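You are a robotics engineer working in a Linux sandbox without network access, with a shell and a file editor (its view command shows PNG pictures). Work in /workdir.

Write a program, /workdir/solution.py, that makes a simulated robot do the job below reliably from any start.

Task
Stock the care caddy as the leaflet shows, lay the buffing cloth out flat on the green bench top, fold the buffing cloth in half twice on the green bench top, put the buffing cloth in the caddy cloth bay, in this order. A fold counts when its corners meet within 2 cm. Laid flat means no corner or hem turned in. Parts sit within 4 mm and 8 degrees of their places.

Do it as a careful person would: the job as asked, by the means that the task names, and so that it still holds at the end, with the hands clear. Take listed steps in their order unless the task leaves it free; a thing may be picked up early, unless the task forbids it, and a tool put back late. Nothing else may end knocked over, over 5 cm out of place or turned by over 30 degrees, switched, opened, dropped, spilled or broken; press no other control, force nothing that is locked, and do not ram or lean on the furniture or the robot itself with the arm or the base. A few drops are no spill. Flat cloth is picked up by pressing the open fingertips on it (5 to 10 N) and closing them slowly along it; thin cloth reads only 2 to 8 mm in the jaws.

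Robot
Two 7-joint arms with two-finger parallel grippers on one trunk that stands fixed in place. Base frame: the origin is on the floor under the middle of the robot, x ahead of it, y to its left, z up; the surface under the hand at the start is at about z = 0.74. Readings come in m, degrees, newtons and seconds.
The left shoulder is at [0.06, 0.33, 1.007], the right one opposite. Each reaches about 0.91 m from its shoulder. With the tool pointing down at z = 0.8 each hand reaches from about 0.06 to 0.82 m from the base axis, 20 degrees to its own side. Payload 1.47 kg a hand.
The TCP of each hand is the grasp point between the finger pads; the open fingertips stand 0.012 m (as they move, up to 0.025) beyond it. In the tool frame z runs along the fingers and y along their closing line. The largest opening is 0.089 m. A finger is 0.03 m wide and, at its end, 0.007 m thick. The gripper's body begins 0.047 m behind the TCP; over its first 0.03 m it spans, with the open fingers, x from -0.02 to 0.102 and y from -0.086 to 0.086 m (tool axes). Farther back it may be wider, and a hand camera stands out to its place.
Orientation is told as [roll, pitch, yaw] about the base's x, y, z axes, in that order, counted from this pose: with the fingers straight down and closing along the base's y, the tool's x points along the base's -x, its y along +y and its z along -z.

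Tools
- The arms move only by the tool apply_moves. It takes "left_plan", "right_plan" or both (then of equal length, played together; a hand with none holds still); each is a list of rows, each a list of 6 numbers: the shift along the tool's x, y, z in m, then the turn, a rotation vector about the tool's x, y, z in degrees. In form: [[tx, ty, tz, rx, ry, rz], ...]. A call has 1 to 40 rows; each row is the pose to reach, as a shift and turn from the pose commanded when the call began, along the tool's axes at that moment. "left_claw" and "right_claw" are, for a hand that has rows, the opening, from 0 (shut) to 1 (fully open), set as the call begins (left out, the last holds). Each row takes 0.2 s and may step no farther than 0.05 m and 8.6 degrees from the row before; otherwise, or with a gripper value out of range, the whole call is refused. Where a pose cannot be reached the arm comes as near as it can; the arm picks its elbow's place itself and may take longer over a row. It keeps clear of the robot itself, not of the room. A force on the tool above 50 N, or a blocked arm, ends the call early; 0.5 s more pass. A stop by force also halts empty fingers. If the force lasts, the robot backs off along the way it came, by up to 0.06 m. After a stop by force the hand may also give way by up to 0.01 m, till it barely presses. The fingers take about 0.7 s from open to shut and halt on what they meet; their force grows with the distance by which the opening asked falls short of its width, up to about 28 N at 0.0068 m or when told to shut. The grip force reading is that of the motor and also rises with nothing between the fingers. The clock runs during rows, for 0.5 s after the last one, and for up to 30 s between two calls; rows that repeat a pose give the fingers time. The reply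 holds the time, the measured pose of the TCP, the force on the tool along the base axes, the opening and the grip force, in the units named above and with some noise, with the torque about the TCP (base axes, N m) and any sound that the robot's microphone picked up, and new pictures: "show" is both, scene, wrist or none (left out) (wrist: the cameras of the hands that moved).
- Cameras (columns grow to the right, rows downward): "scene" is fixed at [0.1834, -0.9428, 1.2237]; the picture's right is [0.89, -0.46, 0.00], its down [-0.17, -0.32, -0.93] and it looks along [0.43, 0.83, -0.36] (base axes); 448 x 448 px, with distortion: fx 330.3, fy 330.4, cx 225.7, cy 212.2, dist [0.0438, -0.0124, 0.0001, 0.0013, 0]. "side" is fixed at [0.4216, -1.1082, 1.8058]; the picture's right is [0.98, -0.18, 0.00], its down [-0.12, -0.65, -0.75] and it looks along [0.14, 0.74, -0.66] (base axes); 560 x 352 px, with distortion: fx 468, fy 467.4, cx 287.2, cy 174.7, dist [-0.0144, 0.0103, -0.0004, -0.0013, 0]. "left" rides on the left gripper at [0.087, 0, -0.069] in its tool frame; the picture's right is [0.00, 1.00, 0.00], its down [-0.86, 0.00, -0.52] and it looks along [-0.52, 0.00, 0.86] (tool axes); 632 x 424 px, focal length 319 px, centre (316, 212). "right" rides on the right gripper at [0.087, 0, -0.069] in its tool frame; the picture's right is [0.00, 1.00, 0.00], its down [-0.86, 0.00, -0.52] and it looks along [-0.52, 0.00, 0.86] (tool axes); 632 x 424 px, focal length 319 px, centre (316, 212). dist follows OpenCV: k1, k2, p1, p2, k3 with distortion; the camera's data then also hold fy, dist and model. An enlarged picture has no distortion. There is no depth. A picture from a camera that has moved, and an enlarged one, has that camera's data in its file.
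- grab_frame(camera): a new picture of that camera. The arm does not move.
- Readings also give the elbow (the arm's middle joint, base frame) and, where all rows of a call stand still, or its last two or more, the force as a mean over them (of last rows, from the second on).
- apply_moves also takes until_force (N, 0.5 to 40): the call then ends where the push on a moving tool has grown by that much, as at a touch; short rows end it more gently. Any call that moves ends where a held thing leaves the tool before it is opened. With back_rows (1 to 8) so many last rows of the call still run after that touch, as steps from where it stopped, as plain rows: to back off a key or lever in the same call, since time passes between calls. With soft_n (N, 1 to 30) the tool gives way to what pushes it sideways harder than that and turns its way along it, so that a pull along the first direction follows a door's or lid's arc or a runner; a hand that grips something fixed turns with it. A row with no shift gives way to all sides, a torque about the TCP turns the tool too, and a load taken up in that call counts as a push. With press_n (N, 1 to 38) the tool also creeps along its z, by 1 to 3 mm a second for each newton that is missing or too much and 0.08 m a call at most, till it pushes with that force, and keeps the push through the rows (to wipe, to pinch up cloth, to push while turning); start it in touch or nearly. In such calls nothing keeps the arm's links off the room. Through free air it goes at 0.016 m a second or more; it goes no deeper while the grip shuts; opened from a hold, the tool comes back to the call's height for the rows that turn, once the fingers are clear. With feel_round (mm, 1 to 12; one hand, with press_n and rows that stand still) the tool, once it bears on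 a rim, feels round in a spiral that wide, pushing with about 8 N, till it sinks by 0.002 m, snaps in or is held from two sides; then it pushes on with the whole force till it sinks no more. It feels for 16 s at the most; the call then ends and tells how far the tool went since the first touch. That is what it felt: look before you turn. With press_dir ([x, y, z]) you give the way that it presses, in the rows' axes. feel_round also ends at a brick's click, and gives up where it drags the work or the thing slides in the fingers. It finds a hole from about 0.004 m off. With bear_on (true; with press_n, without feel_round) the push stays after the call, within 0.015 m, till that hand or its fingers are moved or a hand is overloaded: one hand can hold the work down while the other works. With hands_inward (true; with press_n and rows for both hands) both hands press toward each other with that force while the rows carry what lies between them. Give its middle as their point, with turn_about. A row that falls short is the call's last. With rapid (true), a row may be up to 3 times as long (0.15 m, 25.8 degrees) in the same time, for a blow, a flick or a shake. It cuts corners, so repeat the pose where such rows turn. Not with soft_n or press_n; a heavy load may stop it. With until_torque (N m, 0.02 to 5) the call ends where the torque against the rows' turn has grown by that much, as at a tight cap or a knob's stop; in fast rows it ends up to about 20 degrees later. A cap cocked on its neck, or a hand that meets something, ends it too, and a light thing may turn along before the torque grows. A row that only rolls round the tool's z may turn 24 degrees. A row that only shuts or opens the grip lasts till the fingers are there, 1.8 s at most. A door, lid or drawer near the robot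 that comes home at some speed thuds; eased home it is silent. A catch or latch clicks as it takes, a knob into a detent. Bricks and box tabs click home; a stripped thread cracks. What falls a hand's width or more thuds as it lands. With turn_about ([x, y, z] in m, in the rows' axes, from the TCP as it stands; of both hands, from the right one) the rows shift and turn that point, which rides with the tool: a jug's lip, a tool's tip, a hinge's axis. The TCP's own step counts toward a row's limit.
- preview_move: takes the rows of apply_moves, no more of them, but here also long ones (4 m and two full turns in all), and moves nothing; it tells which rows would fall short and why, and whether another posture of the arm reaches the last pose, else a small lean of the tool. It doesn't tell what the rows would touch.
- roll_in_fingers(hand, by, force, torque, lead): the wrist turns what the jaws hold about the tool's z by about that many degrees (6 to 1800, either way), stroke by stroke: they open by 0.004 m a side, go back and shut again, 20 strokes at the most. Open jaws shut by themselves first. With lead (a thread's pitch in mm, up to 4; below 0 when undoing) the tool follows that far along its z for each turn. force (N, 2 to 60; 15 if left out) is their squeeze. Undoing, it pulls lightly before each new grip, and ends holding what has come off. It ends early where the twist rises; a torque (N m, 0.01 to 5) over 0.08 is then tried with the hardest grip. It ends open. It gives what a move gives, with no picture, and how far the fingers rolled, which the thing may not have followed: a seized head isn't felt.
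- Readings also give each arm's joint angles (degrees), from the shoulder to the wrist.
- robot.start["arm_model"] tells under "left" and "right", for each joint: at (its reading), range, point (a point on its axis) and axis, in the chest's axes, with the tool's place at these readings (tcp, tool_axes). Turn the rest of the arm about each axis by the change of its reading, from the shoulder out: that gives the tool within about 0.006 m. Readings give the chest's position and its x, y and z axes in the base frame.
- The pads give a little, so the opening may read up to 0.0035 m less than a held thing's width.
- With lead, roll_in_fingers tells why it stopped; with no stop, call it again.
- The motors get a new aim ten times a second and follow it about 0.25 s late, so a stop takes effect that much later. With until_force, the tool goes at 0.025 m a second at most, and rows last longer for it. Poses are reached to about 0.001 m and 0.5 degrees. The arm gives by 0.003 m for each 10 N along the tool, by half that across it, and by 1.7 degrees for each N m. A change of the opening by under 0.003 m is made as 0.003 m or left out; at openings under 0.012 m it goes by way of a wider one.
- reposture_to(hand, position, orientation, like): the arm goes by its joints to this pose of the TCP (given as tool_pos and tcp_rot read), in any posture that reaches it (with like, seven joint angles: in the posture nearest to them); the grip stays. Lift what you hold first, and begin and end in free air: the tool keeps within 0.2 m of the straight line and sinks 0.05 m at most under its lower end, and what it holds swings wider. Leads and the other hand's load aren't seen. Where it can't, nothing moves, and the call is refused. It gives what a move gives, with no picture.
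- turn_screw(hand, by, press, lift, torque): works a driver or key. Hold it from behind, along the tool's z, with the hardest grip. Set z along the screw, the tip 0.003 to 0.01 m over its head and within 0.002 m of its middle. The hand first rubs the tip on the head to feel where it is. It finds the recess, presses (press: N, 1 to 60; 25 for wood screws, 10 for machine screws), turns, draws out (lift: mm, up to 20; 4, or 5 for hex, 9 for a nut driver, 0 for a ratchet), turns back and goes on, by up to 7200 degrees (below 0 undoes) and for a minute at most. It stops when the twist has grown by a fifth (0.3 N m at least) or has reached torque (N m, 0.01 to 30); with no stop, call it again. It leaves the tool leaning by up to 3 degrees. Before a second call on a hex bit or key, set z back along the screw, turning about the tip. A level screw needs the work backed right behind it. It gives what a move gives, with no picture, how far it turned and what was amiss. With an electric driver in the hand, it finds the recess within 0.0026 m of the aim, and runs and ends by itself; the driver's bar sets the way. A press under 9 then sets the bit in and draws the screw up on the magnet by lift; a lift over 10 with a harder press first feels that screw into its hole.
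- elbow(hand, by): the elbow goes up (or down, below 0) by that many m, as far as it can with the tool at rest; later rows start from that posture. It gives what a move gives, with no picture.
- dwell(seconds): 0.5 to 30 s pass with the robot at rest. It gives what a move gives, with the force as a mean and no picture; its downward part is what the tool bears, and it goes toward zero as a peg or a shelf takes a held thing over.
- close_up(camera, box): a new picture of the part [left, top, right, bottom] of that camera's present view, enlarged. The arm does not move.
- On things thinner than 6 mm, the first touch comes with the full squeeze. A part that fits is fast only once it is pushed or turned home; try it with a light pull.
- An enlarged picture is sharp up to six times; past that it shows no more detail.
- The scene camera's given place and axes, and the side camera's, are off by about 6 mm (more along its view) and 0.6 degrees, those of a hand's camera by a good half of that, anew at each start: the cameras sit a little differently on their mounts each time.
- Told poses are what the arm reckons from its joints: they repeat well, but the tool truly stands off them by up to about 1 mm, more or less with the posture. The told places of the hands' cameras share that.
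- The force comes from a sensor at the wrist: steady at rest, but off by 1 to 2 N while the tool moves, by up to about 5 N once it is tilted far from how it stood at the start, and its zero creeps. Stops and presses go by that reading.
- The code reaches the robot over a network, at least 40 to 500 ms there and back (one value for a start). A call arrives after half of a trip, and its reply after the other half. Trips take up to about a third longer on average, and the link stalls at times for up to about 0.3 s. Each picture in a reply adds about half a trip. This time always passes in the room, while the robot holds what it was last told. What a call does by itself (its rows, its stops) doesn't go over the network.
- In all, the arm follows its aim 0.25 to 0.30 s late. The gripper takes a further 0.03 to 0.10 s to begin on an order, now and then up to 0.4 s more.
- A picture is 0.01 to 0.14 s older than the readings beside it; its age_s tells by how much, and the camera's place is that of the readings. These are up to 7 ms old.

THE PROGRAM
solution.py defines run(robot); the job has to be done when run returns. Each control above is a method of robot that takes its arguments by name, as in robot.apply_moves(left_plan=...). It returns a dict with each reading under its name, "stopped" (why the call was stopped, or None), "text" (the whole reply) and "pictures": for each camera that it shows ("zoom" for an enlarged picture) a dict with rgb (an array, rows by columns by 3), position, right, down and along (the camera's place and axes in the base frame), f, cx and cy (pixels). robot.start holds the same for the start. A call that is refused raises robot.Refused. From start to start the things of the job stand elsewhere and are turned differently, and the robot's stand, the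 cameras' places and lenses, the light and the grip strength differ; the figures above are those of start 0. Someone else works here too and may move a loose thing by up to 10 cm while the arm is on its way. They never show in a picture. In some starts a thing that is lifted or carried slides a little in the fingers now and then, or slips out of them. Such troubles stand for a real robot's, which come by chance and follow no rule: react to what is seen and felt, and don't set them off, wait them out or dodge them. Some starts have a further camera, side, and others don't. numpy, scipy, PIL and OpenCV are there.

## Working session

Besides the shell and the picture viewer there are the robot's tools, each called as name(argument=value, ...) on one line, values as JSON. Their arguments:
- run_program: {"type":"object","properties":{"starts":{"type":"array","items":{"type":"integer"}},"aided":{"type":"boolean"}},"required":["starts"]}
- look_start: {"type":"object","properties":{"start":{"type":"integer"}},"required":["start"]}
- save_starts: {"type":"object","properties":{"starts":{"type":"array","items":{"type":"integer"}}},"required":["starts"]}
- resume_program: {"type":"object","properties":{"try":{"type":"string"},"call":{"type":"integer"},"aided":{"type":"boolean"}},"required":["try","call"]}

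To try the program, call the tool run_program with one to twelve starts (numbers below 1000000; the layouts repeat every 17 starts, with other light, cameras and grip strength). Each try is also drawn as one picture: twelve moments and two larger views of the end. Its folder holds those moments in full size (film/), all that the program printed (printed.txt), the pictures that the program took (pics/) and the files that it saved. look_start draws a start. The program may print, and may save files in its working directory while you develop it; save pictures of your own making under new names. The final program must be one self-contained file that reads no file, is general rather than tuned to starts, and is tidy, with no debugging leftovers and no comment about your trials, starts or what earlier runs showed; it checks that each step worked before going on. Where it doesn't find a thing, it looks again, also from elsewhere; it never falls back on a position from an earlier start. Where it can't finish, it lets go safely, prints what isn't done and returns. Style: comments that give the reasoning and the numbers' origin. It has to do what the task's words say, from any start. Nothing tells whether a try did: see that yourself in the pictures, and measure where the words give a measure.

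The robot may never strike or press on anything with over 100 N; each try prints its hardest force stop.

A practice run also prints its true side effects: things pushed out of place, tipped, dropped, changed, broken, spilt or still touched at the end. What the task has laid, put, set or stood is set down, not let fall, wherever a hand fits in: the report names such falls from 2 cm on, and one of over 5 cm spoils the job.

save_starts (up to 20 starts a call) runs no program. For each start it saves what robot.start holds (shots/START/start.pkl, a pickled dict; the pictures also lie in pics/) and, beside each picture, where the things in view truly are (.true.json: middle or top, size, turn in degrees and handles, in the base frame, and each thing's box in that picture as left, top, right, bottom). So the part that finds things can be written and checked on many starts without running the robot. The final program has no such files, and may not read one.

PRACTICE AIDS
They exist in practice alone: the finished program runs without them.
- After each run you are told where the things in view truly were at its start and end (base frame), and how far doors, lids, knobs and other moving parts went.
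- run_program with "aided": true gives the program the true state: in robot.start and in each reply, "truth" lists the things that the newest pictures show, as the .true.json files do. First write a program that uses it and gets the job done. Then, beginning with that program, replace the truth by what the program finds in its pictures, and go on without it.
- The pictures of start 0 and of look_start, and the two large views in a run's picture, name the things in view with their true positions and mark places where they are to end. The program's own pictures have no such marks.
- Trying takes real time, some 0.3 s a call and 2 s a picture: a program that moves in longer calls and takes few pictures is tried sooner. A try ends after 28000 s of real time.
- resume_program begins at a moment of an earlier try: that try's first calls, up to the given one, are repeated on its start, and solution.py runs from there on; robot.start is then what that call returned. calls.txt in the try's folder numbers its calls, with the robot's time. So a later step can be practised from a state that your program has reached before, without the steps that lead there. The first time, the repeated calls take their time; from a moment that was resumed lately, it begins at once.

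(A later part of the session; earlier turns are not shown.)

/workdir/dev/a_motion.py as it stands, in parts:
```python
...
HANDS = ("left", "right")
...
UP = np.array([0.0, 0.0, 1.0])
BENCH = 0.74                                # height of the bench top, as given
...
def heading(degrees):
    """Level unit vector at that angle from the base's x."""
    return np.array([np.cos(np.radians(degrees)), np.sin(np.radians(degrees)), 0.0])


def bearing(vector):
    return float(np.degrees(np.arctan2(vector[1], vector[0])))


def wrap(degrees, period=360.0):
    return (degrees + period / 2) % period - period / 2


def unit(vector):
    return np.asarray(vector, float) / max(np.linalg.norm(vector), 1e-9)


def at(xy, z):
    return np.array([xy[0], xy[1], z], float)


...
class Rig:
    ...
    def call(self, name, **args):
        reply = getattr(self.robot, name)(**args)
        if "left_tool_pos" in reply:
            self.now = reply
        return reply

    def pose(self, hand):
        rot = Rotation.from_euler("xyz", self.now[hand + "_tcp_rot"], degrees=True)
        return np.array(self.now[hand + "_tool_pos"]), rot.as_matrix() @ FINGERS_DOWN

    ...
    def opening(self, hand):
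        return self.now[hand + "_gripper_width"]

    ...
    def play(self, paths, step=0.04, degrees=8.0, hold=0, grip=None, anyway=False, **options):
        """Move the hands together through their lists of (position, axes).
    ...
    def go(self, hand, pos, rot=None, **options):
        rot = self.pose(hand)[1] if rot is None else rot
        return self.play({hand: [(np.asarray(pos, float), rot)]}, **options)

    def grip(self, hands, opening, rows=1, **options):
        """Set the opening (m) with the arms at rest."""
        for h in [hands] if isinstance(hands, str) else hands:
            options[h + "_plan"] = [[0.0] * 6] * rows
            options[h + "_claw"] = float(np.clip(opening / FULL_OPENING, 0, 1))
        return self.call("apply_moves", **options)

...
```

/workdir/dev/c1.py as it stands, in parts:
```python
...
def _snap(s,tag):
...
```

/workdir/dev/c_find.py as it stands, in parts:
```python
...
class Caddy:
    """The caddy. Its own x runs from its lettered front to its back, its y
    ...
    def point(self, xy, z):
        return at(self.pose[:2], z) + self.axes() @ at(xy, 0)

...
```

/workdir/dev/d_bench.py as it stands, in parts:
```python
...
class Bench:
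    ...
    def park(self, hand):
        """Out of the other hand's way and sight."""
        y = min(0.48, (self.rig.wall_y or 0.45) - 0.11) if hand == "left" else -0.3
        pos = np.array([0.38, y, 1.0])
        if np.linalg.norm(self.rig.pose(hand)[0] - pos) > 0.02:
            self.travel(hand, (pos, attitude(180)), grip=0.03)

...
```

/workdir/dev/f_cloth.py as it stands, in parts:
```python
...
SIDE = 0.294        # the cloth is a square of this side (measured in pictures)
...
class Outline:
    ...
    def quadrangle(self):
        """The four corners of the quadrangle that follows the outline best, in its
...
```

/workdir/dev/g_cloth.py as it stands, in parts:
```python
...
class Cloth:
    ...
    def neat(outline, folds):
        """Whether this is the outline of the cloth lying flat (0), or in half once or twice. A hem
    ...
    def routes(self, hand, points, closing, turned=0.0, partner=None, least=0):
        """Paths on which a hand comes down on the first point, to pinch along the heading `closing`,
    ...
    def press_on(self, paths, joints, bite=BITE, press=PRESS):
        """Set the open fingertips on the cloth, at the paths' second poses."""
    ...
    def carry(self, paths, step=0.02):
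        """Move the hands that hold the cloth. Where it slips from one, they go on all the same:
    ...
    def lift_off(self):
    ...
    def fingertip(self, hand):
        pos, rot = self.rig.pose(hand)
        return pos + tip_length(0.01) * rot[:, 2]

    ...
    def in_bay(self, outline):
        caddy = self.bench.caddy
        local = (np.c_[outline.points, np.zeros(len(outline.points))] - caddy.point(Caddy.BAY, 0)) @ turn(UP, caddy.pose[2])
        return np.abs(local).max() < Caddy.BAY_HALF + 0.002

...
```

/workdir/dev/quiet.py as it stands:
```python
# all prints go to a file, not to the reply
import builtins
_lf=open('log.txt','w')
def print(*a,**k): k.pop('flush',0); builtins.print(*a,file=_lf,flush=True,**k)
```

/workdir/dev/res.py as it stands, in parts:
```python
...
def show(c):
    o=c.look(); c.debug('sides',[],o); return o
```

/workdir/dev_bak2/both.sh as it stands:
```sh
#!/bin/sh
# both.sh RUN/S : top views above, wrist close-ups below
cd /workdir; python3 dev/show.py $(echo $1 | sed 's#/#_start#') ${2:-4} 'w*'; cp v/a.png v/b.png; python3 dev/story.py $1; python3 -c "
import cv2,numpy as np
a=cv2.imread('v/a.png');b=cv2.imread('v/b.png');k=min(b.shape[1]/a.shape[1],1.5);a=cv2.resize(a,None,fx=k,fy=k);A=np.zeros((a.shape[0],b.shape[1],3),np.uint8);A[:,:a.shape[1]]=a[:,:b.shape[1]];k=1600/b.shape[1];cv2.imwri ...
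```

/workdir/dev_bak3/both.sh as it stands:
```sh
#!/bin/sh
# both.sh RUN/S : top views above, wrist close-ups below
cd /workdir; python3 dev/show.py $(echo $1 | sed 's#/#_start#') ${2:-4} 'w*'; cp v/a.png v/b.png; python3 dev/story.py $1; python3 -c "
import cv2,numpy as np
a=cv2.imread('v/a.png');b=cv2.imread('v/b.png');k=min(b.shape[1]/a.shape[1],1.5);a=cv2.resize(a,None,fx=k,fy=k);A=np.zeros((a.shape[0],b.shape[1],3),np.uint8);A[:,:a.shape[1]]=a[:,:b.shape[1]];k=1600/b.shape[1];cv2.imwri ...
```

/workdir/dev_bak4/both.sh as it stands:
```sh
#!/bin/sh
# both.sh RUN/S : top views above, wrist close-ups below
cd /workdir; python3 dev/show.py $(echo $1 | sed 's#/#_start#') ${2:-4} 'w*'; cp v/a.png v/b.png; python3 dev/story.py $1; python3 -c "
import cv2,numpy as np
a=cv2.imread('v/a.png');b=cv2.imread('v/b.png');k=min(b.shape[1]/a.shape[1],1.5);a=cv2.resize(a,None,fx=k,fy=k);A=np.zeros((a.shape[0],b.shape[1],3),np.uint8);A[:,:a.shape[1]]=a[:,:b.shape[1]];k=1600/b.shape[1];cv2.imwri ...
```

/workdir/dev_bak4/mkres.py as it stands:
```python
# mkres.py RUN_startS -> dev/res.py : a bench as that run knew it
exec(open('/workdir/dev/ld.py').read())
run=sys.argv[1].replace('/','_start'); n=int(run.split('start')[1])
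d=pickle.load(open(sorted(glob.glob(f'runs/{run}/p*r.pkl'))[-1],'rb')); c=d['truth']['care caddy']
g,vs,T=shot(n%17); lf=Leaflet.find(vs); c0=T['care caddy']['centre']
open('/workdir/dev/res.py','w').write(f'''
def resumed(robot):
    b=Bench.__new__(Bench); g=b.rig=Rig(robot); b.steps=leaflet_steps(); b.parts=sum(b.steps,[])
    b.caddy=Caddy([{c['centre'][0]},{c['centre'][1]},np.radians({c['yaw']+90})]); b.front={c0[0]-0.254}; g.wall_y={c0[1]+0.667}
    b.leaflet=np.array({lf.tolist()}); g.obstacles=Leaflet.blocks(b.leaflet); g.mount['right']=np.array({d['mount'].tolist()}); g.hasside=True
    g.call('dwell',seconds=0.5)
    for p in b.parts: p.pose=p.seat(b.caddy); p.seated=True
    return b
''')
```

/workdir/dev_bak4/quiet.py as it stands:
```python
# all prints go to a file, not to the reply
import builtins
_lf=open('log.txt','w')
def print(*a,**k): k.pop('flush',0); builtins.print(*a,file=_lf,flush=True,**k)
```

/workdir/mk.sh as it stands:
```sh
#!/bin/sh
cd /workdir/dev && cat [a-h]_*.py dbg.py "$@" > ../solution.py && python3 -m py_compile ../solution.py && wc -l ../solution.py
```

```bash
cd /workdir && cat dev/c_find.py
```

```text
# ---------------------------------------------------------------------------
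# The bench and what stands on it. All sizes were measured in close pictures.
# ---------------------------------------------------------------------------
REACHED = ((0.10, -0.75), (1.00, 0.90))     # the part of the bench that is searched: x, y from and to


def green_edges(views):
    """Front edge (x) and left edge (y) of the green top; a wall stands on the
    left one. None for an edge that no picture shows."""
    cell = 0.005
    grid = level_grid(*REACHED, cell, BENCH)
    green, seen = np.zeros(grid.shape[:2], bool), np.zeros(grid.shape[:2], bool)
    for view in views:
        pixels = view.project(grid)
        green |= view.sample(view.paint("green"), pixels) > 0.5
        seen |= view.sample(view.free, pixels) > 0.5
    green = ndimage.binary_opening(green, iterations=3)

    def last_green(green, seen):
        # Only lines count that are still in sight 0.03 m past their last green.
        ends = [np.flatnonzero(row)[-1] for row in green if row.sum() > 20]
        rows = [row for row, g in zip(seen, green) if g.sum() > 20]
        ends = [end for end, row in zip(ends, rows) if end + 6 < len(row) and row[end:end + 7].all()]
        return np.median(ends) if len(ends) > 10 else None

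    left, front = last_green(green, seen), last_green(green[::-1].T, seen[::-1].T)
    return (None if front is None else grid[-1, 0, 0] - front * cell,
            None if left is None else grid[0, 0, 1] + left * cell)


def level_poses(points, yaws):
    return np.array([(x, y, np.radians(yaw)) for x, y in points[:, :2] for yaw in yaws]).reshape(-1, 3)


def best_pose(score, poses, steps, tries=4):
    """Score all poses, and climb on from the best few."""
    if not len(poses):
        return None, 0.0
    values = np.concatenate([score(poses[i:i + 4000]) for i in range(0, len(poses), 4000)])
    return max((climb(score, poses[i], steps) for i in np.argsort(-values)[:tries]), key=lambda r: r[1])


class Leaflet:
    """The leaflet, an A3 board that leans back. It is only an obstacle here;
    its pose is that of the middle of its foot, x pointing behind it."""

    WIDTH, LENGTH, LEAN = 0.42, 0.297, np.radians(27.0)
    SLOPE = np.array([np.sin(LEAN), 0.0, np.cos(LEAN)])

    @classmethod
    def spots(cls, across, up):
        return np.array([at((0, a), BENCH) + u * cls.SLOPE for a in across for u in up])

    @classmethod
    def find(cls, views):
        """Its blank margins are white, and what shows round its foot is not."""
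        edge, along = cls.WIDTH / 2, np.linspace(-0.2, 0.2, 17)
        white = [cls.spots(along, [0.008]), cls.spots(along[::2], [0.05, 0.1]),
                 cls.spots([edge - 0.006, 0.006 - edge], np.linspace(0.01, 0.15, 6))]
        around = [cls.spots(along, [0.0]) - (0.008, 0, 0),
                  np.array([(x, s * (edge + 0.014), BENCH) for x in (0.0, 0.01, 0.02) for s in (1, -1)])]

        def score(poses):
            total = 0
            for view in views:
                paper = view.paint("paper")
                inside = [share(view, paper, placed(poses, p), 0.5) for p in white]
                outside = [share(view, view.free - paper, placed(poses, p), 0.5) for p in around]
                total += inside[0] * outside[0] * (1 + inside[1] + inside[2] + outside[1]) / 4
            return total

        grid = level_grid((0.4, -0.5), (1.0, 0.7), 0.008, BENCH)[:, ::3].reshape(-1, 3)
        near = np.zeros(len(grid), bool)
        for view in views:
            rim = cv2.morphologyEx(view.paint("paper"), cv2.MORPH_GRADIENT, np.ones((5, 5)))
            near |= view.sample(rim, view.project(grid)) > 0
        pose, value = best_pose(score, level_poses(grid[near], range(-45, 46, 3)), (0.004, 0.016, 0.03))
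        return pose if value > 0.5 else None

    @classmethod
    def blocks(cls, pose):
        """The board and the prop behind it, which stands 0.193 m deep."""
        axes, foot = turn(UP, pose[2]), at(pose, BENCH)
        board = Block(foot + axes @ cls.SLOPE * cls.LENGTH / 2, axes @ turn((0, 1, 0), cls.LEAN),
                      (0.003, cls.WIDTH / 2 + 0.005, cls.LENGTH / 2))
        prop = Block(foot + axes @ (0.145, 0, 0.09), axes, (0.05, cls.WIDTH / 2, 0.09))
        return [board, prop]


class Caddy:
    """The caddy. Its own x runs from its lettered front to its back, its y
    from the pockets to the cloth bay; the pose is x, y and yaw of its middle."""

    HALF, TOP = (0.100, 0.166), BENCH + 0.034
    BAY, BAY_HALF, BAY_FLOOR = (0.0, 0.066), 0.094, BENCH + 0.006
    ROUND = {"polish": (0.066, -0.128, 0.020), "oil": (0.066, -0.060, 0.016),      # x, y, radius
             "paste": (0.000, -0.128, 0.025), "strings": (0.004, -0.060, 0.012),
             "brush": (-0.060, -0.058, 0.010)}
    SLOT = (-0.066, -0.126, 0.011, 0.026)                                          # x, y, half sides

    def __init__(self, pose):
        self.pose = np.array(pose, float)

    def point(self, xy, z):
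        return at(self.pose[:2], z) + self.axes() @ at(xy, 0)

    def axes(self):
        return turn(UP, self.pose[2])

    def corners(self):
        return np.array([self.point((x * self.HALF[0], y * self.HALF[1]), z)
                         for x in (1, -1) for y in (1, -1) for z in (BENCH, self.TOP)])

    def height(self, points):
        """The level of what lies under these points: the bench, the caddy's top or its bay."""
        local = ((points - self.point((0, 0), 0)) @ self.axes())[..., :2]
        return np.where((np.abs(local - self.BAY) < self.BAY_HALF).all(-1), self.BAY_FLOOR,
                        np.where((np.abs(local) < self.HALF).all(-1), self.TOP, BENCH))

    def distance(self, points):
        """From the caddy, whose bay is hollow."""
        solid = Block(self.point((0, 0), BENCH), self.axes(), (*self.HALF, self.TOP - BENCH))
        local = ((points - self.point(self.BAY, 0)) @ self.axes())
        hollow = np.minimum(self.BAY_HALF - np.abs(local[..., :2]).max(-1), local[..., 2] - self.BAY_FLOOR)
        return np.maximum(solid.distance(points), hollow)

    @classmethod
    def rectangle(cls, x, y, a, b, spacing):
        sides = []
        for s in (1, -1):
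            sides.append(line_outline((x + s * a, y - b, cls.TOP), (x + s * a, y + b, cls.TOP),
                                      (s, 0, 0), int(2 * b / spacing)))
            sides.append(line_outline((x - a, y + s * b, cls.TOP), (x + a, y + s * b, cls.TOP),
                                      (0, s, 0), int(2 * a / spacing)))
        return joined(sides)

    @classmethod
    def rims(cls, filled=()):
        """Outlines of the empty pockets and of the bay's side toward them."""
        rims = [circle_outline((x, y, cls.TOP), r, 36)
                for name, (x, y, r) in cls.ROUND.items() if name not in filled]
        if "eraser" not in filled:
            rims.append(cls.rectangle(*cls.SLOT, 0.0035))
        y = cls.BAY[1] - cls.BAY_HALF
        return joined(rims + [line_outline((-0.09, y, cls.TOP), (0.09, y, cls.TOP), (0, -1, 0), 24)])

    @classmethod
    def find(cls, views, near=None):
        """A wooden oblong with something else round it, and dark pockets at one end."""
        outline, outward = cls.rectangle(0, 0, *cls.HALF, 0.03)
        inner, outer = outline[:, 0] - 0.006 * outward, outline[:, 0] + 0.008 * outward
        rims, away = cls.rims()
        rims, away = rims[::5, 0], away[::5]

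        def score(poses):
            total = 0
            for view in views:
                wood = view.paint("wood")
                # Beside a face that looks toward the camera, the foot is the outline.
                eye = placed(np.c_[np.zeros((len(poses), 2)), -poses[:, 2]], [(1, 0, 0), (0, 1, 0)])
                eye = np.einsum("nk,nkj->nj", view.pos[:2] - poses[:, :2], eye)
                facing = eye @ outward.T > (outline[:, 0] * outward).sum(1)
                beside = placed(poses, outer)
                beside[..., 2][facing] = BENCH
                bright = np.minimum(view.value, 2)
                total += (share(view, wood, placed(poses, inner), 0.6)
                          * share(view, view.free - wood, beside, 0.6)
                          + share(view, bright, placed(poses, rims + 0.004 * away), 0.6)
                          - share(view, bright, placed(poses, rims - 0.005 * away), 0.6))
            return total

        grid = level_grid(*REACHED, 0.012, cls.TOP).reshape(-1, 3)
        if near is not None:
            grid = grid[np.linalg.norm(grid[:, :2] - near, axis=1) < 0.13]
        patch = grid[:, None] + circle_outline((0, 0, 0), 0.065, 12)[0][:, 0]
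        wooden = np.max([share(v, v.paint("wood"), patch, 0.6) for v in views], 0) > 0.7
        pose, value = best_pose(score, level_poses(grid[wooden], range(0, 360, 6)), (0.006, 0.006, 0.05), 8)
        return cls(pose) if value > 0.6 else None

    def fit(self, views, masks=None, filled=(), mount=None, fixed=False):
        """Fit the pose to the edges in these views of one camera; given a
        `mount`, that is fitted too (with `fixed`, alone) and returned.
        self.misfit is then the share of the edges that do not lie on the model."""
        rims, sides = self.rims(filled), self.rectangle(0, 0, *self.HALF, 0.007)
        local, outward = joined([rims, sides])
        count = len(rims[0])
        known = np.r_[self.pose, np.zeros(6) if mount is None else mount]
        loose = np.r_[[not fixed] * 3, [mount is not None] * 6]
        # The given errors of a hand camera, 3.5 mm and 0.35 degrees, hold the mount in bounds.
        weight = np.r_[np.zeros(3), np.full(3, 1 / 0.0035), np.full(3, 1 / np.radians(0.35))]

        def arrange(values):
            known[loose] = values
            self.pose = known[:3].copy()
            if mount is not None:
                for view in views:
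                    view.seat(known[3:])
            return self.point((0, 0), 0) + local @ self.axes().T

        for reach in (8, 4, 2):
            points, out = arrange(known[loose]), outward @ self.axes().T
            edges, expected = [], 0
            for view, mask in zip(views, masks or [v.free for v in views]):
                # Pockets are darker than the top; the bench is greener than the wood.
                red, green = view.smooth[..., 0].copy(), view.smooth[..., 1]
                found, normals, strength = map(np.concatenate, zip(
                    find_edges(view, red, points[:count], out[:count], reach),
                    find_edges(view, green - red, points[count:], out[count:], reach)))
                usable = view.sample(mask, view.project(points[:, 0])) > 0.99
                usable[count:] &= ((view.pos - points[count:, 0]) * out[count:]).sum(1) < -0.005
                edges.append((found, normals, usable & (strength > 0.035)))
                expected += usable.sum()

            def misses(values):
                points = arrange(values)[:, 0]
                return np.concatenate([((v.project(points) - found) * normals).sum(1)[usable]
                                       for v, (found, normals, usable) in zip(views, edges)])

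            def costs(values):
                # Edges that are far off are others' (Cauchy's measure); the mount's bounds always hold.
                miss, scale = misses(values), reach / 6
                return np.r_[np.sign(miss) * scale * np.sqrt(np.log1p((miss / scale) ** 2)), (known * weight)[loose]]

            miss = misses(optimize.least_squares(costs, known[loose], x_scale=0.001, max_nfev=30).x)
        self.misfit = 1 - (np.abs(miss) < 0.7).sum() / max(expected, 60)
        return known[3:]


class Shape:
    """A part's surface. `profile` runs from the middle of the foot to that of
    the top: height (mm), radius (mm), and the paint up to the next entry ("metal"
    mirrors what is near; None has print on it). With `core` the section is an oblong."""

    def __init__(self, profile, core=(0.0, 0.0)):
        heights, radii, paints = zip(*profile)
        self.core, self.radius, self.height = np.array(core), max(radii) / 1000, max(heights) / 1000
        if any(core):
            ring = np.array([(x, y) for x, y in zip([1] * 12 + list(np.linspace(1, -1, 7)[:-1]),
                                                    list(np.linspace(-1, 1, 13)[:-1]) + [1] * 6)])
            ring = np.vstack([ring, -ring])
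            rings = [ring * (self.core * (r > 0) + r / 1000) for r in radii]
        else:
            ring = circle_outline((0, 0, 0), 1, 48)[1][:, :2]
            rings = [ring * r / 1000 for r in radii]
        self.mesh = np.array([np.c_[ring, np.full(len(ring), z / 1000)] for ring, z in zip(rings, heights)])
        low, high = self.mesh[:-1], self.mesh[1:]
        low_next, high_next = np.roll(low, -1, 1), np.roll(high, -1, 1)
        normals = np.cross(high_next - low, high - low_next)
        areas = np.linalg.norm(normals, axis=2)
        self.normals = normals / areas[..., None]
        self.middles = (low + high + low_next + high_next) / 4
        self.paints = paints[:-1]
        # Spots spread over each paint, and a halo 5 mm off the outline from every side.
        random = np.random.default_rng(0)

        def scatter(count, bands, border):
            chance = (areas * np.array(bands)[:, None]).ravel()
            faces = np.unravel_index(random.choice(chance.size, count, p=chance / chance.sum()), areas.shape)
            up, along = random.uniform(border, 1 - border, (count, 1)), random.uniform(size=(count, 1))
            below, above = (a[faces] + along * (b - a)[faces] for a, b in ((low, low_next), (high, high_next)))
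            return below + up * (above - below), self.normals[faces]

        self.spots = {paint: scatter(100, [p == paint for p in self.paints], 0.15)
                      for paint in dict.fromkeys(self.paints) if paint in PAINTS}
        self.surface = scatter(6000, [True] * len(self.paints), 0.0)
        self.main = next(iter(self.spots))
        ways = random.normal(size=(160, 3)) * (1, 1, 0.6)
        ways /= np.linalg.norm(ways, axis=1, keepdims=True)
        corners = self.mesh.reshape(-1, 3)
        self.halo = corners[np.argmax(ways @ corners.T, 1)] + 0.005 * ways, ways

    def block(self, foot, axes):
        return Block(foot + axes[:, 2] * self.height / 2, axes, (*self.core, self.height / 2), self.radius)

    def bodies(self, foot, axes):
        """The convex pieces between the profile's entries, in the base frame."""
        mesh = foot + self.mesh[:, ::2] @ axes.T
        return [mesh[i:i + 2].reshape(-1, 3) for i in range(len(mesh) - 1)]

    def likeness(self, view, feet, axes, mask, above=0.0):
        """How well the picture shows the part at each of these feet: 1 when all
        paints are in their places and the main one stops at the outline.
        Only what lies higher than `above` on the part is looked at."""
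        def look(points, normals):
            keep = points[:, 2] >= above
            points = (feet[:, None] + points[keep] @ axes.T).astype(np.float32)
            toward = view.pos - points
            facing = (toward * (normals[keep] @ axes.T)).sum(-1) / np.linalg.norm(toward, axis=-1)
            pixels = view.project(points)
            return pixels, facing, view.sample(mask, pixels)

        matches = []
        for paint, spots in self.spots.items():
            pixels, facing, seen = look(*spots)
            weight = np.maximum(facing, 0)
            hits = (view.sample(view.paint(paint), pixels) * weight * seen).sum(1)
            matches.append(hits / np.maximum((weight * np.maximum(seen, 0.4)).sum(1), 1.5))
        pixels, facing, seen = look(*self.halo)
        grazing = np.abs(facing) < 0.25
        spill = seen * view.sample(view.paint(self.main), pixels) + 0.4 * (1 - seen)
        spill = (spill * grazing).sum(1) / np.maximum(grazing.sum(1), 1)
        return np.prod(matches, 0) ** (1 / len(matches)) * (1 - spill)

    def outline(self, view, foot, axes, mask):
        """The edges that this view shows of the part: its outline and the
        borders between its paints. In the part's frame, as find_edges wants them."""
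        eye = (view.pos - foot) @ axes
        front = ((eye - self.middles) * self.normals).sum(2) > 0
        distance = np.linalg.norm(self.middles.mean(1) - eye, axis=1)
        bodies = self.bodies(foot, axes)
        edges = []
        for i, paint in enumerate(self.paints):
            low, high = self.mesh[i], self.mesh[i + 1]
            pairs = []
            for j in np.flatnonzero(front[i] != np.roll(front[i], 1)):
                length = np.linalg.norm(high[j] - low[j])
                pairs += [(low[j] + s / length * (high[j] - low[j]), high[j] - low[j])
                          for s in np.arange(0.001, length - 0.0005, 0.002)]
            if i:
                border = front[i] & front[i - 1] & (len({paint, self.paints[i - 1]} - {None}) == 2)
                after = np.roll(low, -1, 0)
                pairs += [((low[j] + after[j]) / 2, after[j] - low[j])
                          for j in np.flatnonzero((front[i] != front[i - 1]) | border)]
            if pairs:
                points = np.array([(p, p + 0.001 * unit(d)) for p, d in pairs])
                nearer = [b for k, b in enumerate(bodies) if distance[k] < distance[i] and abs(k - i + 0.5) > 1]
                # Eroding what is hidden keeps edges that merely touch a nearer piece.
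                free = cv2.dilate(view.without(nearer, 0, np.ones_like(mask)), np.ones((3, 3))) * mask
                edges.append(points[view.sample(free, view.project(foot + points[:, 0] @ axes.T)) > 0.9])
        return np.concatenate(edges + [np.zeros((0, 2, 3))])

    def contrast(self, view, foot, axes, shifts, mask, above=0.0):
        """For each shift of the part, how much of its outline lies on edges in the picture."""
        local = self.outline(view, foot, axes, mask)
        points = foot + local[local[:, 0, 2] >= above][::2] @ axes.T
        normals = 1.3 * edge_pixels(view, points)[1]
        pixels = view.project((points[:, 0] + shifts[:, None]).astype(np.float32))
        steps = view.sample(view.log, pixels + normals) - view.sample(view.log, pixels - normals)
        steps = np.minimum(np.linalg.norm(steps, axis=-1), 0.35) * view.sample(mask, pixels)
        return steps.sum(1) / max(len(points), 20)

    def fit(self, view, pose_of, start, mask, above=0.0, reaches=(3, 2), prior=0.0):
        """Fit parameters (m, or radians times 0.03 m) so that the edges at the
        pose pose_of(parameters) lie on the picture's. Also gives the share that do."""
        values, start = np.array(start, float), np.array(start, float)
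        for reach in reaches:
            foot, axes = pose_of(values)
            local = self.outline(view, foot, axes, mask)
            local = local[local[:, 0, 2] >= above]
            if len(local) < 12:
                return values, 0.0
            found, normals, strength = find_edges(view, view.log, foot + local @ axes.T,
                                                  np.zeros(3), reach, signed=False)
            usable = strength > 0.06

            def misses(values):
                foot, axes = pose_of(values)
                miss = ((view.project(foot + local[:, 0] @ axes.T) - found) * normals).sum(1)
                return np.r_[miss[usable], prior * (values - start)]

            result = optimize.least_squares(misses, values, loss="cauchy", f_scale=reach / 4,
                                            x_scale=0.001, max_nfev=30)
            values = result.x
        return values, (np.abs(result.fun[:-len(values)]) < 1.2).sum() / len(local)


class Part:
    """A thing for the caddy. `depth` is its pocket's, `hold` the height on it
    that the fingertips reach down to. `pose` is its foot and axes, once seen."""

    SURE = 0.42     # of `find`'s measure: the parts mostly reach 0.6 to 0.9, other things under 0.35

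    def __init__(self, key, name, depth, hold, profile, core=(0.0, 0.0)):
        self.key, self.name, self.depth, self.hold = key, name, depth, hold
        self.shape = Shape(profile, core)
        self.round = not any(core)
        self.pose, self.seated = None, False

    def seat(self, caddy):
        xy = Caddy.ROUND[self.key][:2] if self.round else Caddy.SLOT[:2]
        return caddy.point(xy, Caddy.TOP - self.depth), caddy.axes()

    def block(self):
        return self.shape.block(*self.pose)

    def upright(self):
        return self.pose[1][2, 2] > 0.9

    def stances(self, fallen):
        """The ways that the part can stand (or lie): its foot, from the point under its middle, and its axes."""
        if not fallen:
            return [(np.zeros(3), turn(UP, yaw))
                    for yaw in np.radians([0.0] if self.round else np.arange(0, 180, 12))]
        lying = [turn(UP, yaw) @ turn((0, 1, 0), np.pi / 2)
                 for yaw in np.radians(np.arange(0, 360 if self.round else 180, 12))]
        shape = self.shape
        return [((shape.radius + shape.core[0]) * UP - axes[:, 2] * shape.height / 2, axes) for axes in lying]

    def find(self, view, mask, points, fallen=False):
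        """The part's pose at one of these points, if colours and edges both
        bear it out, and how well they do."""
        shape = self.shape
        blot = cv2.dilate(view.paint(shape.main) * mask, np.ones((7, 7)))
        middle = shape.spots[shape.main][0].mean(0)
        guesses = []
        for offset, axes in self.stances(fallen):
            feet = points[view.sample(blot, view.project(points + offset + axes @ middle)) > 0.5] + offset
            if len(feet):
                feet = feet[::1 + len(feet) // 3000]
                values = shape.likeness(view, feet, axes, mask)
                guesses += [(values[i], feet[i], axes) for i in np.argsort(-values)[:150] if values[i] > 0.25]
        best, best_value, tried = None, self.SURE, []
        for _, foot, axes in sorted(guesses, key=lambda g: -g[0]):
            if len(tried) < 3 and all(np.linalg.norm(foot - t) > 0.02 for t in tried):
                tried.append(foot)
                pose, agreed = self.refine(view, mask, (foot, axes), 0.012)
                value = agreed * np.sqrt(shape.likeness(view, pose[0][None], pose[1], mask)[0])
                if value > best_value:
                    best, best_value = pose, value
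        return best, best_value

    def refine(self, view, mask, pose, span, above=0.0):
        """The pose, shifted by up to `span` and turned on its level till the
        edges fit; and the share of them that do."""
        foot, axes = pose
        middle = foot + axes[:, 2] * self.shape.height / 2
        turns = not self.round or axes[2, 2] < 0.9

        def pose_of(values):
            spin = turn(UP, values[2:].sum() / 0.03)
            return middle + at(values, 0) + spin @ (foot - middle), spin @ axes

        cell = 1.5 * np.linalg.norm(view.pos - middle) / view.f
        shifts = level_grid((-span, -span), (span, span), cell, 0).reshape(-1, 3)
        arcs = 0.03 * np.radians([0, -4, 4, -8, 8, -12, 12] if turns else [0])
        values = [self.shape.contrast(view, *pose_of(np.array([0, 0, arc])), shifts, mask, above) for arc in arcs]
        k, i = np.unravel_index(np.argmax(values), np.shape(values))
        values, agreed = self.shape.fit(view, pose_of, [*shifts[i, :2], arcs[k]][:2 + turns], mask, above)
        return pose_of(values), agreed


def leaflet_steps():
    """The parts, in the leaflet's three steps. Each stands upright in the pocket with its name."""
    polish = Part("polish", "guitar polish bottle", 0.026, 0.050, [
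        (0, 0, "white"), (0, 18.4, "white"), (1, 19, "white"), (20, 19, None), (80, 19, "white"),
        (84, 19, "white"), (91, 16, "white"), (96.3, 10.5, "black"), (111, 10.5, "black"),
        (112, 9.5, "black"), (112, 0, None)])
    oil = Part("oil", "lemon oil bottle", 0.026, 0.042, [
        (0, 0, "yellow"), (0, 14.6, "yellow"), (1, 15, "yellow"), (70, 15, "yellow"),
        (82, 10.5, "black"), (97, 10.5, "black"), (98, 9.5, "black"), (98, 0, None)])
    tin = Part("paste", "fret paste tin", 0.012, 0.014, [
        (0, 0, "metal"), (0, 23.5, "metal"), (15, 23.5, "blue"), (15.1, 24, "blue"), (26, 24, "blue"),
        (26, 17, None), (26, 0, None)])
    stick = Part("strings", "string cleaner stick", 0.026, 0.038, [
        (0, 0, "red"), (0, 10.3, "red"), (1, 10.8, "red"), (58, 10.8, "black"), (79.3, 11, "black"),
        (81, 9, "black"), (81, 0, None)])
    eraser = Part("eraser", "fret eraser", 0.014, 0.016, [
        (0, 0, "grey"), (0, 0.3, "grey"), (0.8, 1, "grey"), (27.2, 1, "grey"), (28, 0.3, "grey"),
        (28, 0, None)], core=(0.009, 0.024))
    brush = Part("brush", "dusting brush", 0.026, 0.033, [
        (0, 0, "emerald"), (0, 8.6, "emerald"), (1, 9, "emerald"), (58, 8.8, "metal"), (70, 8.4, "black"),
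        (89, 10.8, "black"), (96, 8.4, "black"), (100, 4, "black"), (100, 0, None)])
    return [[polish, oil], [tin, stick], [eraser, brush]]
```

```bash
cd /workdir && cat runs/043_start2/log.txt; cat dev/both.sh; cat dev/xs.py; cat dev/fake.py; cat dev/t_plan.py; nproc
```

```text
folds 01:21:54
#4 t=326 LOOK folds=1 open=0.50 whole=True sides [150, 293, 145, 295] stray 6 mid [500, 149] truth [[634, 54, 742], [633, 57, 748], [490, 309, 742], [485, 307, 741]] 0.5 0.755
shut [[633, 56, 742], [632, 59, 748], [488, 295, 765], [482, 294, 757]] [0.006] [[445.0, 245.0, 742.0]]
c3 [[636, 53, 742], [635, 56, 748], [532, 227, 829], [527, 223, 825]] [0.006] [[482.0, 177.0, 818.0]]
c4 [[636, 53, 742], [635, 56, 748], [566, 169, 833], [561, 166, 827]] [0.006] [[517.0, 119.0, 819.0]]
c5 [[639, 51, 742], [639, 52, 747], [607, 103, 769], [598, 101, 768]] [0.006] [[558.0, 53.0, 753.0]]
open [[640, 51, 742], [640, 51, 749], [625, 83, 773], [618, 82, 772]] [0.0199] [[559.0, 52.0, 752.0]]
on [[655, 43, 742], [655, 43, 747], [654, 52, 745], [637, 45, 774]] [0.0199] [[586.0, 5.0, 749.0]]
#41 t=364 LOOK folds=2 open=0.25 whole=True sides [150, 147, 149, 148] stray 9 mid [554, 62] truth [[655, 43, 741], [655, 44, 748], [654, 52, 745], [647, 50, 753]] 0.27 0.76
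True
rt 54 39.400000000000034 01:22:48
# both.sh RUN/S cols WxH : top views above the snapshots
cd /workdir; r=$1; cut -c1-250 runs/${r/\//_start}/log.txt; TOP=1 N=${N:-300} python3 dev/story.py $r; cp v/a.png v/c.png; python3 dev/xs.py $2 $3 "$r:w" "$r:x"; python3 -c "
import cv2,numpy as np
a=cv2.imread('v/a.png');c=cv2.imread('v/c.png');w=max(a.shape[1],c.shape[1]);P=lambda i:np.pad(i,((0,0),(0,w-i.shape[1]),(0,0)));cv2.imwrite('v/a.png',np.vstack([P(c),P(a)]))"
# xs.py RUN/S pattern cols size : montage of snapshots
import sys,glob,pickle,os,cv2,numpy as np
ims=[]; cols=int(sys.argv[1]); W,H=map(int,sys.argv[2].split('x'))
for spec in sys.argv[3:]:
    run,pat=spec.split(':')
    for f in sorted(glob.glob(f'/workdir/runs/{run.replace("/","_start")}/{pat}*.pkl'),key=lambda f:os.path.basename(f)[1:4]):
        im=pickle.load(open(f,'rb'))['pic']['rgb'][:,:,::-1]; h,w=im.shape[:2]; k=min(w,int(h*W/H)); im=cv2.resize(np.ascontiguousarray(im[:,(w-k)//2:(w-k)//2+k]),(W,H),interpolation=cv2.INTER_AREA)
        cv2.putText(im,os.path.basename(f)[1:-4],(4,16),0,0.5,(255,255,255),2); ims.append(im)
while len(ims)%cols: ims.append(ims[0]*0)
cv2.imwrite(os.environ.get('O','/workdir/v/a.png'),np.vstack([np.hstack(ims[k:k+cols]) for k in range(0,len(ims),cols)]))
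# kinematic stand-in for the robot, for trying plans offline
import sys,pickle,glob,json,time
exec(''.join(open(f).read() for f in sorted(glob.glob('/workdir/dev/[a-h]_*.py'))))
np.set_printoptions(precision=3,suppress=True,linewidth=170)
class Fake:
    def __init__(s,n):
        s.start=pickle.load(open(f'/workdir/shots/{n}/start.pkl','rb')); s.T={}
        for f in glob.glob(f'/workdir/shots/{n}/pics/*.true.json'):
            for t in json.load(open(f))['things']: s.T[t['name']]=t
        s.ch={h:Chain(s.start['arm_model'][h],np.array(s.start['chest position'])) for h in HANDS}
        s.q={h:np.radians(s.start[h+'_joint angles']) for h in HANDS}; s.w={h:0.089 for h in HANDS}; s.t=0; s.rep=0
    def read(s):
        r=dict(stopped=None,text='',clock=s.t)
        for h in HANDS:
            p,R=s.ch[h].forward(s.q[h])[:2]
            r.update({h+'_tool_pos':p.tolist(),h+'_tcp_rot':Rotation.from_matrix(R@FINGERS_DOWN).as_euler('xyz',degrees=True).tolist(),h+'_joint angles':np.degrees(s.q[h]).tolist(),h+'_gripper_width':max(s.w[h],0.007),h+'_wrist_force':[0,0,0]})
        return r
    def apply_moves(s,**k):
        for h in HANDS:
            if h+'_plan' in k:
                p,R=s.ch[h].forward(s.q[h])[:2]; rows=k[h+'_plan']
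                if k.get('until_force')==2.0: rows=rows[:3]
                for row in rows:
                    q=s.ch[h].solve(s.q[h],p+R@row[:3],R@Rotation.from_rotvec(row[3:],degrees=True).as_matrix(),rounds=20); s.q[h]=s.q[h] if q is None else q
                if h+'_claw' in k: s.w[h]=k[h+'_claw']*0.089
        s.t+=0.2*len(rows)+0.7
        return s.read()
    def reposture_to(s,hand,position,orientation,like):
        s.q[hand]=np.radians(like); s.t+=2; s.rep+=1; return s.read()
def setup(n):
    r=Fake(n); b=Bench(r); g=b.rig; c=r.T['care caddy']['centre']; b.caddy=Caddy([c[0],c[1],0]); b.front=c[0]-0.254; g.wall_y=c[1]+0.667
    for p in b.parts: p.pose=p.seat(b.caddy); p.seated=True
    g.play({"left": [(g.pose("left")[0], attitude(150))],"right": [(g.pose("right")[0], attitude(-120))]})
    for h in HANDS: g.swing_elbow(h)
    b.park('left'); return r,b,g
import os
exec(open('/workdir/dev/fake.py').read())
Cloth.variant=lambda s,k,d:d
def dbg(s,tag,hands,*a):
    if tag in('chose','fold'): print(' ',a[-1],end='')
    if tag=='stretched': print(' span%.2f'%(s.rig.pose('left')[0][1]-s.rig.pose('right')[0][1]),end='')
    if tag=='shut': print('  ',*[f"{h[0]}:yaw{bearing(-s.rig.pose(h)[1][:,0])%360:.0f} ln{np.degrees(np.arccos(-s.rig.pose(h)[1][2,2])):.0f} sw{np.degrees(Chain.swivel(s.rig.chain[h].forward(s.rig.joints()[h])[2])):.0f}" for h in hands],end='')
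Cloth.debug=dbg
def mk(poly,only=None):
    c=np.mean(poly,0); R=attitude(180); v=View(dict(rgb=np.full((600,600,3),100,np.uint8),f=600,cx=300,cy=300,position=at(c,1.24),right=[0,-1,0],down=[-1,0,0],along=[0,0,-1]))
    px=np.zeros((600,600),np.uint8); cv2.fillPoly(px,[v.project(np.array([at(p,BENCH) for p in poly])).round().astype(np.int32)],1)
    o=Outline(v,px,v.free,BENCH+0.002); T=o.tips()
    if only is not None: T=[t for t in T if min(np.linalg.norm(t.point-poly[i]) for i in only)<0.02]
    o.tips=lambda:T; return o
_prep=Rig.prepare
def prep(g,paths):
    x=_prep(g,paths)
    if len(paths)==2 and not x:
        J=g.joints(); print('prep',x,round(g.room(J,paths),4),[np.degrees(q).round() for q in J.values()])
        rows=g.rows({h:g.pose(h) for h in paths},paths,0.05,12.)
        for ps in zip(*rows.values()):
            J=dict(J,**{h:g.chain[h].solve(J[h],*p) for h,p in zip(rows,ps)})
            if any(q is None for q in J.values()): print('unreach',ps); break
            print('   ',[(p[0]*1000).round() for p in ps],[round(np.degrees(Chain.swivel(g.chain[h].forward(J[h])[2]))) for h in J],round(g.slack(J,rows),2),round(g.room(J,rows),4),np.degrees(J['left']).round())
    return x
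Rig.prepare=prep
for n in map(int,sys.argv[1:]):
    r,b,g=setup(n); c=Cloth(b); print('\nstart',n,round(c.front,3),round(c.right,3),end='')
    def look():
        b.park('left'); P=c.viewpoint(c.spot); b.travel('right',P); print(' view',(P[0]+P[1]@CAMERA_AT-c.spot)[:2].round(2),end='')
    def step(name,f):
        t=time.time(); t1=r.t; k=r.rep; print('\n ',name,end='')
        try: look(); x=f()
        except Failed as e: print(' FAILED',e,end=''); c.holding=[]
        else: print(' ->',x,end='')
        print(f' cpu{time.time()-t:.1f} sim{r.t-t1:.0f} rep{r.rep-k}',end='')
    h=at(r.T['buffing cloth']['centre'],BENCH); m=c.middle; S=SIDE/2
    H=[h+(0.03,0.12,0),h+(-0.06,0.02,0),h+(-0.02,-0.1,0),h+(0.06,-0.02,0)]
    if 'F' not in os.environ: step('heap',lambda:c.lay_out(mk(H))); step('trail',lambda:c.trail(mk(H),H))
    C=[m+(-S,S,0),m+(-S,-S,0),m+(S,-S,0),m+(S,S,0)]
    for nm,only in (('near',(0,1)),('far',(2,3)),('left',(0,3)),('right',(1,2)))*('F' not in os.environ): step(nm,lambda:c.lay_out(mk(C,only)))
    def rect(t,w,a,b): u=np.cross(w,UP); return [t+i*a/2*w+j*b/2*u for i,j in ((1,1),(1,-1),(-1,-1),(-1,1))]
    c.folds=0; step('fold1',lambda:c.fold(mk(C)))
    if c.folds==1: step('fold2',lambda:c.fold(mk(rect(c.spot,c.spine,S,SIDE))))
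    if c.folds==2: step('bay',lambda:c.put_away(mk(rect(c.spot,c.spine,S,S))))
2
```

```bash
cd /workdir && bash dev/both.sh 043/2 4 400x300 >/dev/null; echo ok
```

```text
ok
```

View /workdir/v/a.png

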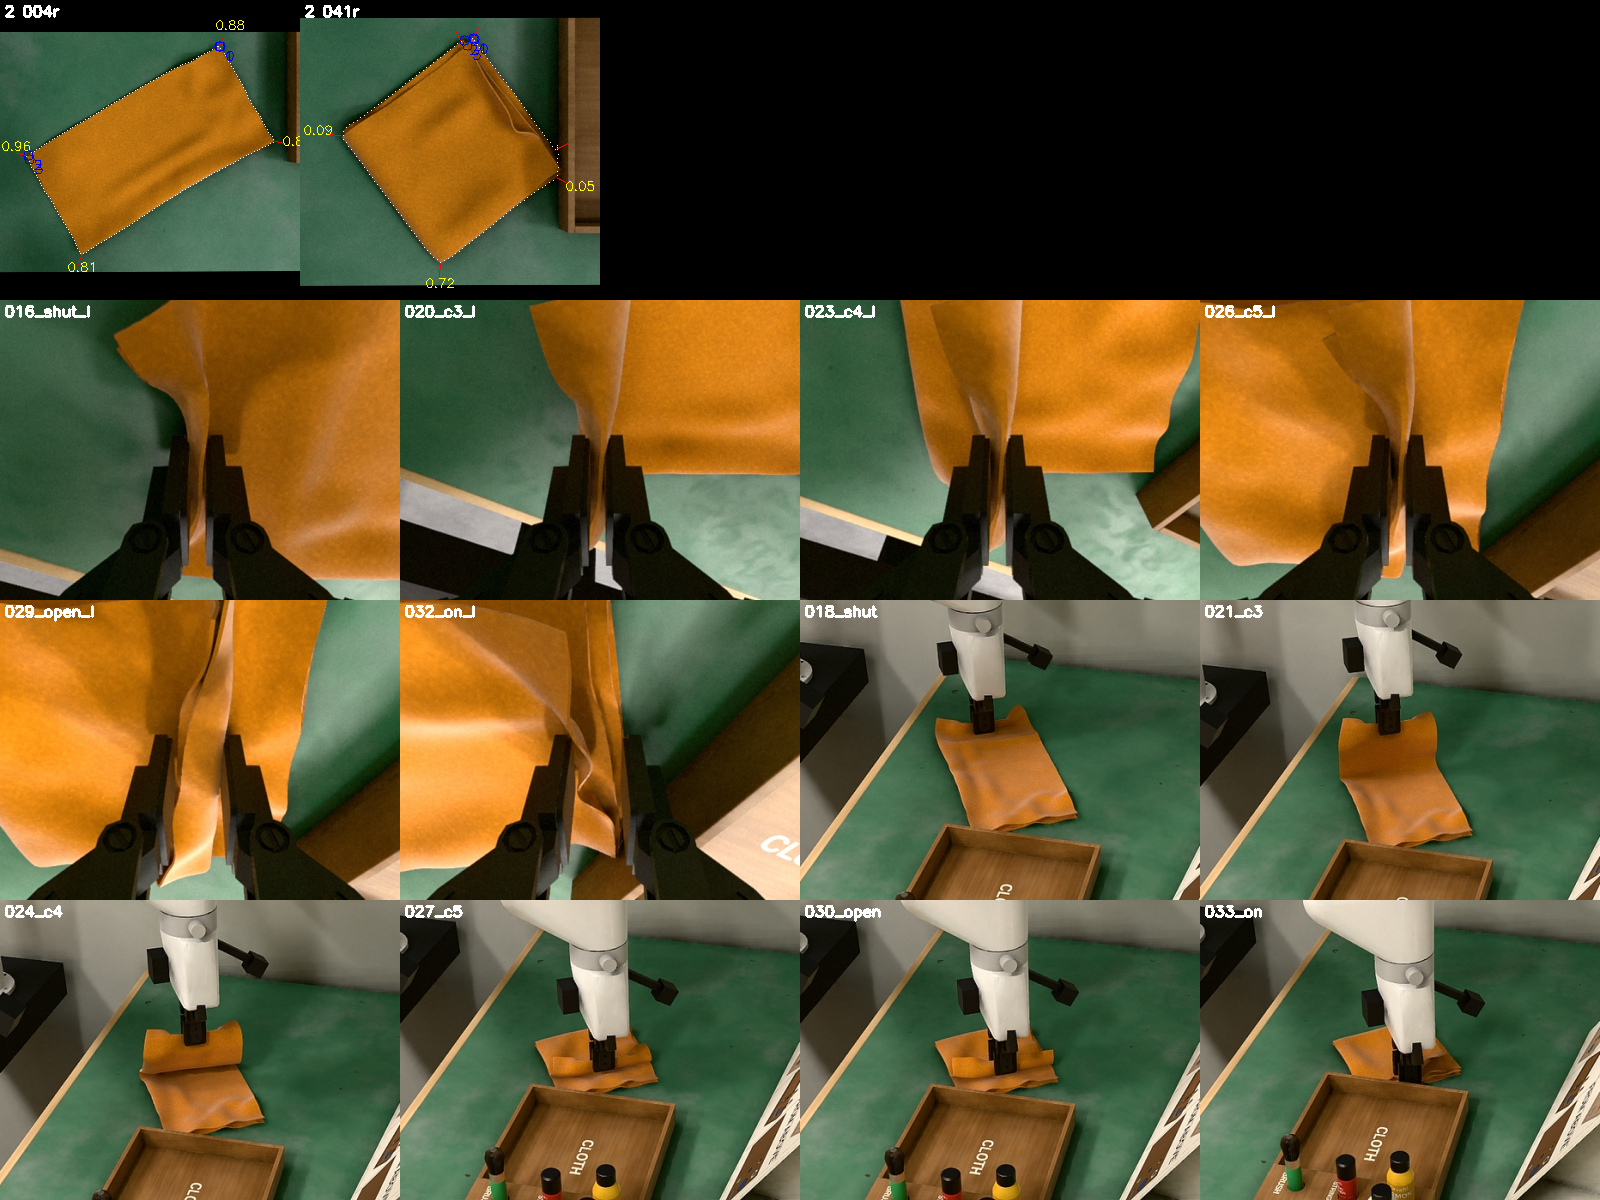

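```bash
cd /workdir && cp -r dev dev_bak5 && python3 dev/mkres.py 043/2@246=away 036/2@178=folds && cat > dev/x19.py <<'EOF'
def wr(c,tag,hands=HANDS,box=(106,100,526,424),snap=True):
    g=c.rig
    for h in hands:
        p=g.call('close_up',camera=h,box=list(box))['pictures']['zoom']; pickle.dump(dict(pic=p),open(f'w{g.n:03d}_{tag}_{h[0]}.pkl','wb'))
    t=g.truth['buffing cloth']; print(tag,np.round(np.array(t['own_corners'])*1e3).astype(int).tolist(),[g.opening(h) for h in hands],[np.round(c.fingertip(h)*1e3).tolist() for h in hands])
    if snap: _snap(c,tag)
def scoop(c,out,bite,press):
    g=c.rig; n=int(np.ceil(bite/0.012)); ops=np.linspace(bite,0,n+1)
    for a,op in zip(ops,ops[1:]):
        g.play({h:[(g.pose(h)[0]-(a-op)/2*out,g.pose(h)[1])] for h in c.holding},grip=op,hold=1,press_n=press,anyway=True)
    g.grip(c.holding,0.0,rows=2,press_n=press)
def away(c,b,g,face=30,B=0.035):
    c.folds=2; c.spot=np.array([0.554,0.062,BENCH]); o=show(c); q=o.quadrangle()[0]; m=(q+np.roll(q,1,0))/2; b.park('right')
    i=np.argmax((m-o.centre)@heading(face)); out=unit(np.cross(q[i]-q[i-1],UP)); bite=B+0.008
    p=at(m[i]-(B-bite/2)*out,BENCH); s=at(m[i]-B*out,BENCH); T=b.caddy.point(Caddy.BAY,Caddy.BAY_FLOOR); L=SIDE/2-B
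    for way,h in itertools.product((0,180),HANDS[::-1]):
        w=heading(way); e=T+(SIDE/4-B)*w
        pts=[p,at(s-0.06*out,0.90),at(e-(L+0.01)*w,0.90),e-(L+0.005)*w+(L+0.01)*UP,e-0.05*w+0.06*UP,e+0.014*UP]
        plan=c.plan({h:c.routes(h,pts,bearing(out),wrap(way-bearing(out)))})
        if plan: break
    print(way,h); c.press_on(*plan,bite=bite,press=5); P=plan[0][h]
    scoop(c,out,bite,5); wr(c,'shut',[h])
    for i in range(2,7): c.carry({h:[P[i]]}); wr(c,f'c{i}',[h])
    opened=0.008
    for op in (0.02,0.035,0.05):
        g.go(h,g.pose(h)[0]+(op-opened)/2*w,grip=op,hold=1,press_n=4,anyway=True); opened=op; wr(c,'op',[h],snap=False)
    c.lift_off(); c.spot=T; o=show(c); print(c.neat(o,2),c.in_bay(o))
EOF
./mk.sh quiet.py res.py x19.py
```

```text
[(364.0, 'away'), (279.1, 'folds')]
2383 ../solution.py
```

resume_program(try="043_start2", call=246, aided=true)

```text
start 2: the program ran to its end; ended at 368 s after 5 calls; force stops 0; side effects: none; picture: runs/044_start2/film.png
truly, at the start (base frame, m): guitar polish bottle middle [0.354, -0.129, 0.796], turned 0.0 degrees; lemon oil bottle middle [0.486, 0.029, 0.789], turned -49.0 degrees; fret paste tin middle [0.429, -0.204, 0.753], turned -172.0 degrees; string cleaner stick middle [0.405, -0.314, 0.78], turned -56.0 degrees; fret eraser middle [0.359, 0.0, 0.754], turned -66.0 degrees; dusting brush middle [0.546, 0.051, 0.79], turned -124.0 degrees; buffing cloth middle [0.515, 0.221, 0.758], its own corners [[0.478, 0.229, 0.741], [0.504, 0.122, 0.741], [0.451, 0.195, 0.745], [0.596, 0.329, 0.741]], 23% lying open; green bench top top [0.727, 0.035, 0.74], turned 90.0 degrees; caddy cloth bay top [0.582, -0.136, 0.746], turned 90.0 degrees; care caddy middle [0.582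, -0.202, 0.757], turned -90.0 degrees
truly, at the end (base frame, m): guitar polish bottle middle [0.648, -0.329, 0.804], turned -5.0 degrees; lemon oil bottle middle [0.649, -0.261, 0.797], turned 7.0 degrees; fret paste tin middle [0.582, -0.329, 0.775], turned -93.0 degrees; string cleaner stick middle [0.586, -0.261, 0.788], turned -54.0 degrees; fret eraser middle [0.516, -0.328, 0.774], turned -90.0 degrees; dusting brush middle [0.521, -0.259, 0.798], turned -124.0 degrees; buffing cloth middle [0.556, 0.061, 0.745], its own corners [[0.655, 0.043, 0.741], [0.655, 0.044, 0.748], [0.654, 0.052, 0.745], [0.647, 0.05, 0.753]], 27% lying open; green bench top top [0.727, 0.035, 0.74], turned 90.0 degrees; caddy cloth bay top [0.582, -0.136, 0.746], turned 90.0 degrees
```

```bash
cd /workdir && cat runs/044_start2/log.txt
```

```text
away 01:27:02
Traceback (most recent call last):
  File "solution.py", line 2352, in run
    try: globals()[fn](c,b,g)
         ~~~~~~~~~~~~~^^^^^^^
  File "solution.py", line 2369, in away
    c.folds=2; c.spot=np.array([0.554,0.062,BENCH]); o=show(c); q=o.quadrangle()[0]; m=(q+np.roll(q,1,0))/2; b.park('right')
                                                       ~~~~^^^
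  File "solution.py", line 2356, in show
    o=c.look(); c.debug('sides',[],o); return o
                ^^^^^^^
AttributeError: 'Cloth' object has no attribute 'debug'

rt 3 2.6000000000000227 01:27:05
```

```bash
cd /workdir && ./mk.sh quiet.py r1.py c1.py res.py x19.py
```

```text
2437 ../solution.py
```

resume_program(try="043_start2", call=246, aided=true)

```text
start 2: the program ran to its end; ended at 408 s after 46 calls; force stops 0; side effects: none; picture: runs/045_start2/film.png
truly, at the start (base frame, m): guitar polish bottle middle [0.354, -0.129, 0.796], turned 0.0 degrees; lemon oil bottle middle [0.486, 0.029, 0.789], turned -49.0 degrees; fret paste tin middle [0.429, -0.204, 0.753], turned -172.0 degrees; string cleaner stick middle [0.405, -0.314, 0.78], turned -56.0 degrees; fret eraser middle [0.359, 0.0, 0.754], turned -66.0 degrees; dusting brush middle [0.546, 0.051, 0.79], turned -124.0 degrees; buffing cloth middle [0.515, 0.221, 0.758], its own corners [[0.478, 0.229, 0.741], [0.504, 0.122, 0.741], [0.451, 0.195, 0.745], [0.596, 0.329, 0.741]], 23% lying open; green bench top top [0.727, 0.035, 0.74], turned 90.0 degrees; caddy cloth bay top [0.582, -0.136, 0.746], turned 90.0 degrees; care caddy middle [0.582, -0.202, 0.757], turned -90.0 degrees
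truly, at the end (base frame, m): guitar polish bottle middle [0.649, -0.33, 0.804], turned -6.0 degrees; lemon oil bottle middle [0.65, -0.261, 0.797], turned 6.0 degrees; fret paste tin middle [0.582, -0.328, 0.775], turned -94.0 degrees; string cleaner stick middle [0.588, -0.26, 0.788], turned -55.0 degrees; fret eraser middle [0.516, -0.326, 0.774], turned -91.0 degrees; dusting brush middle [0.523, -0.257, 0.798], turned -125.0 degrees; buffing cloth middle [0.573, -0.116, 0.763], its own corners [[0.584, 0.016, 0.743], [0.623, -0.209, 0.748], [0.644, -0.198, 0.75], [0.641, -0.2, 0.756]], 26% lying open; green bench top top [0.727, 0.035, 0.74], turned 90.0 degrees; caddy cloth bay top [0.586, -0.135, 0.746], turned 89.0 degrees; care caddy middle [0.585, -0.201, 0.757], turned -91.0 degrees
```

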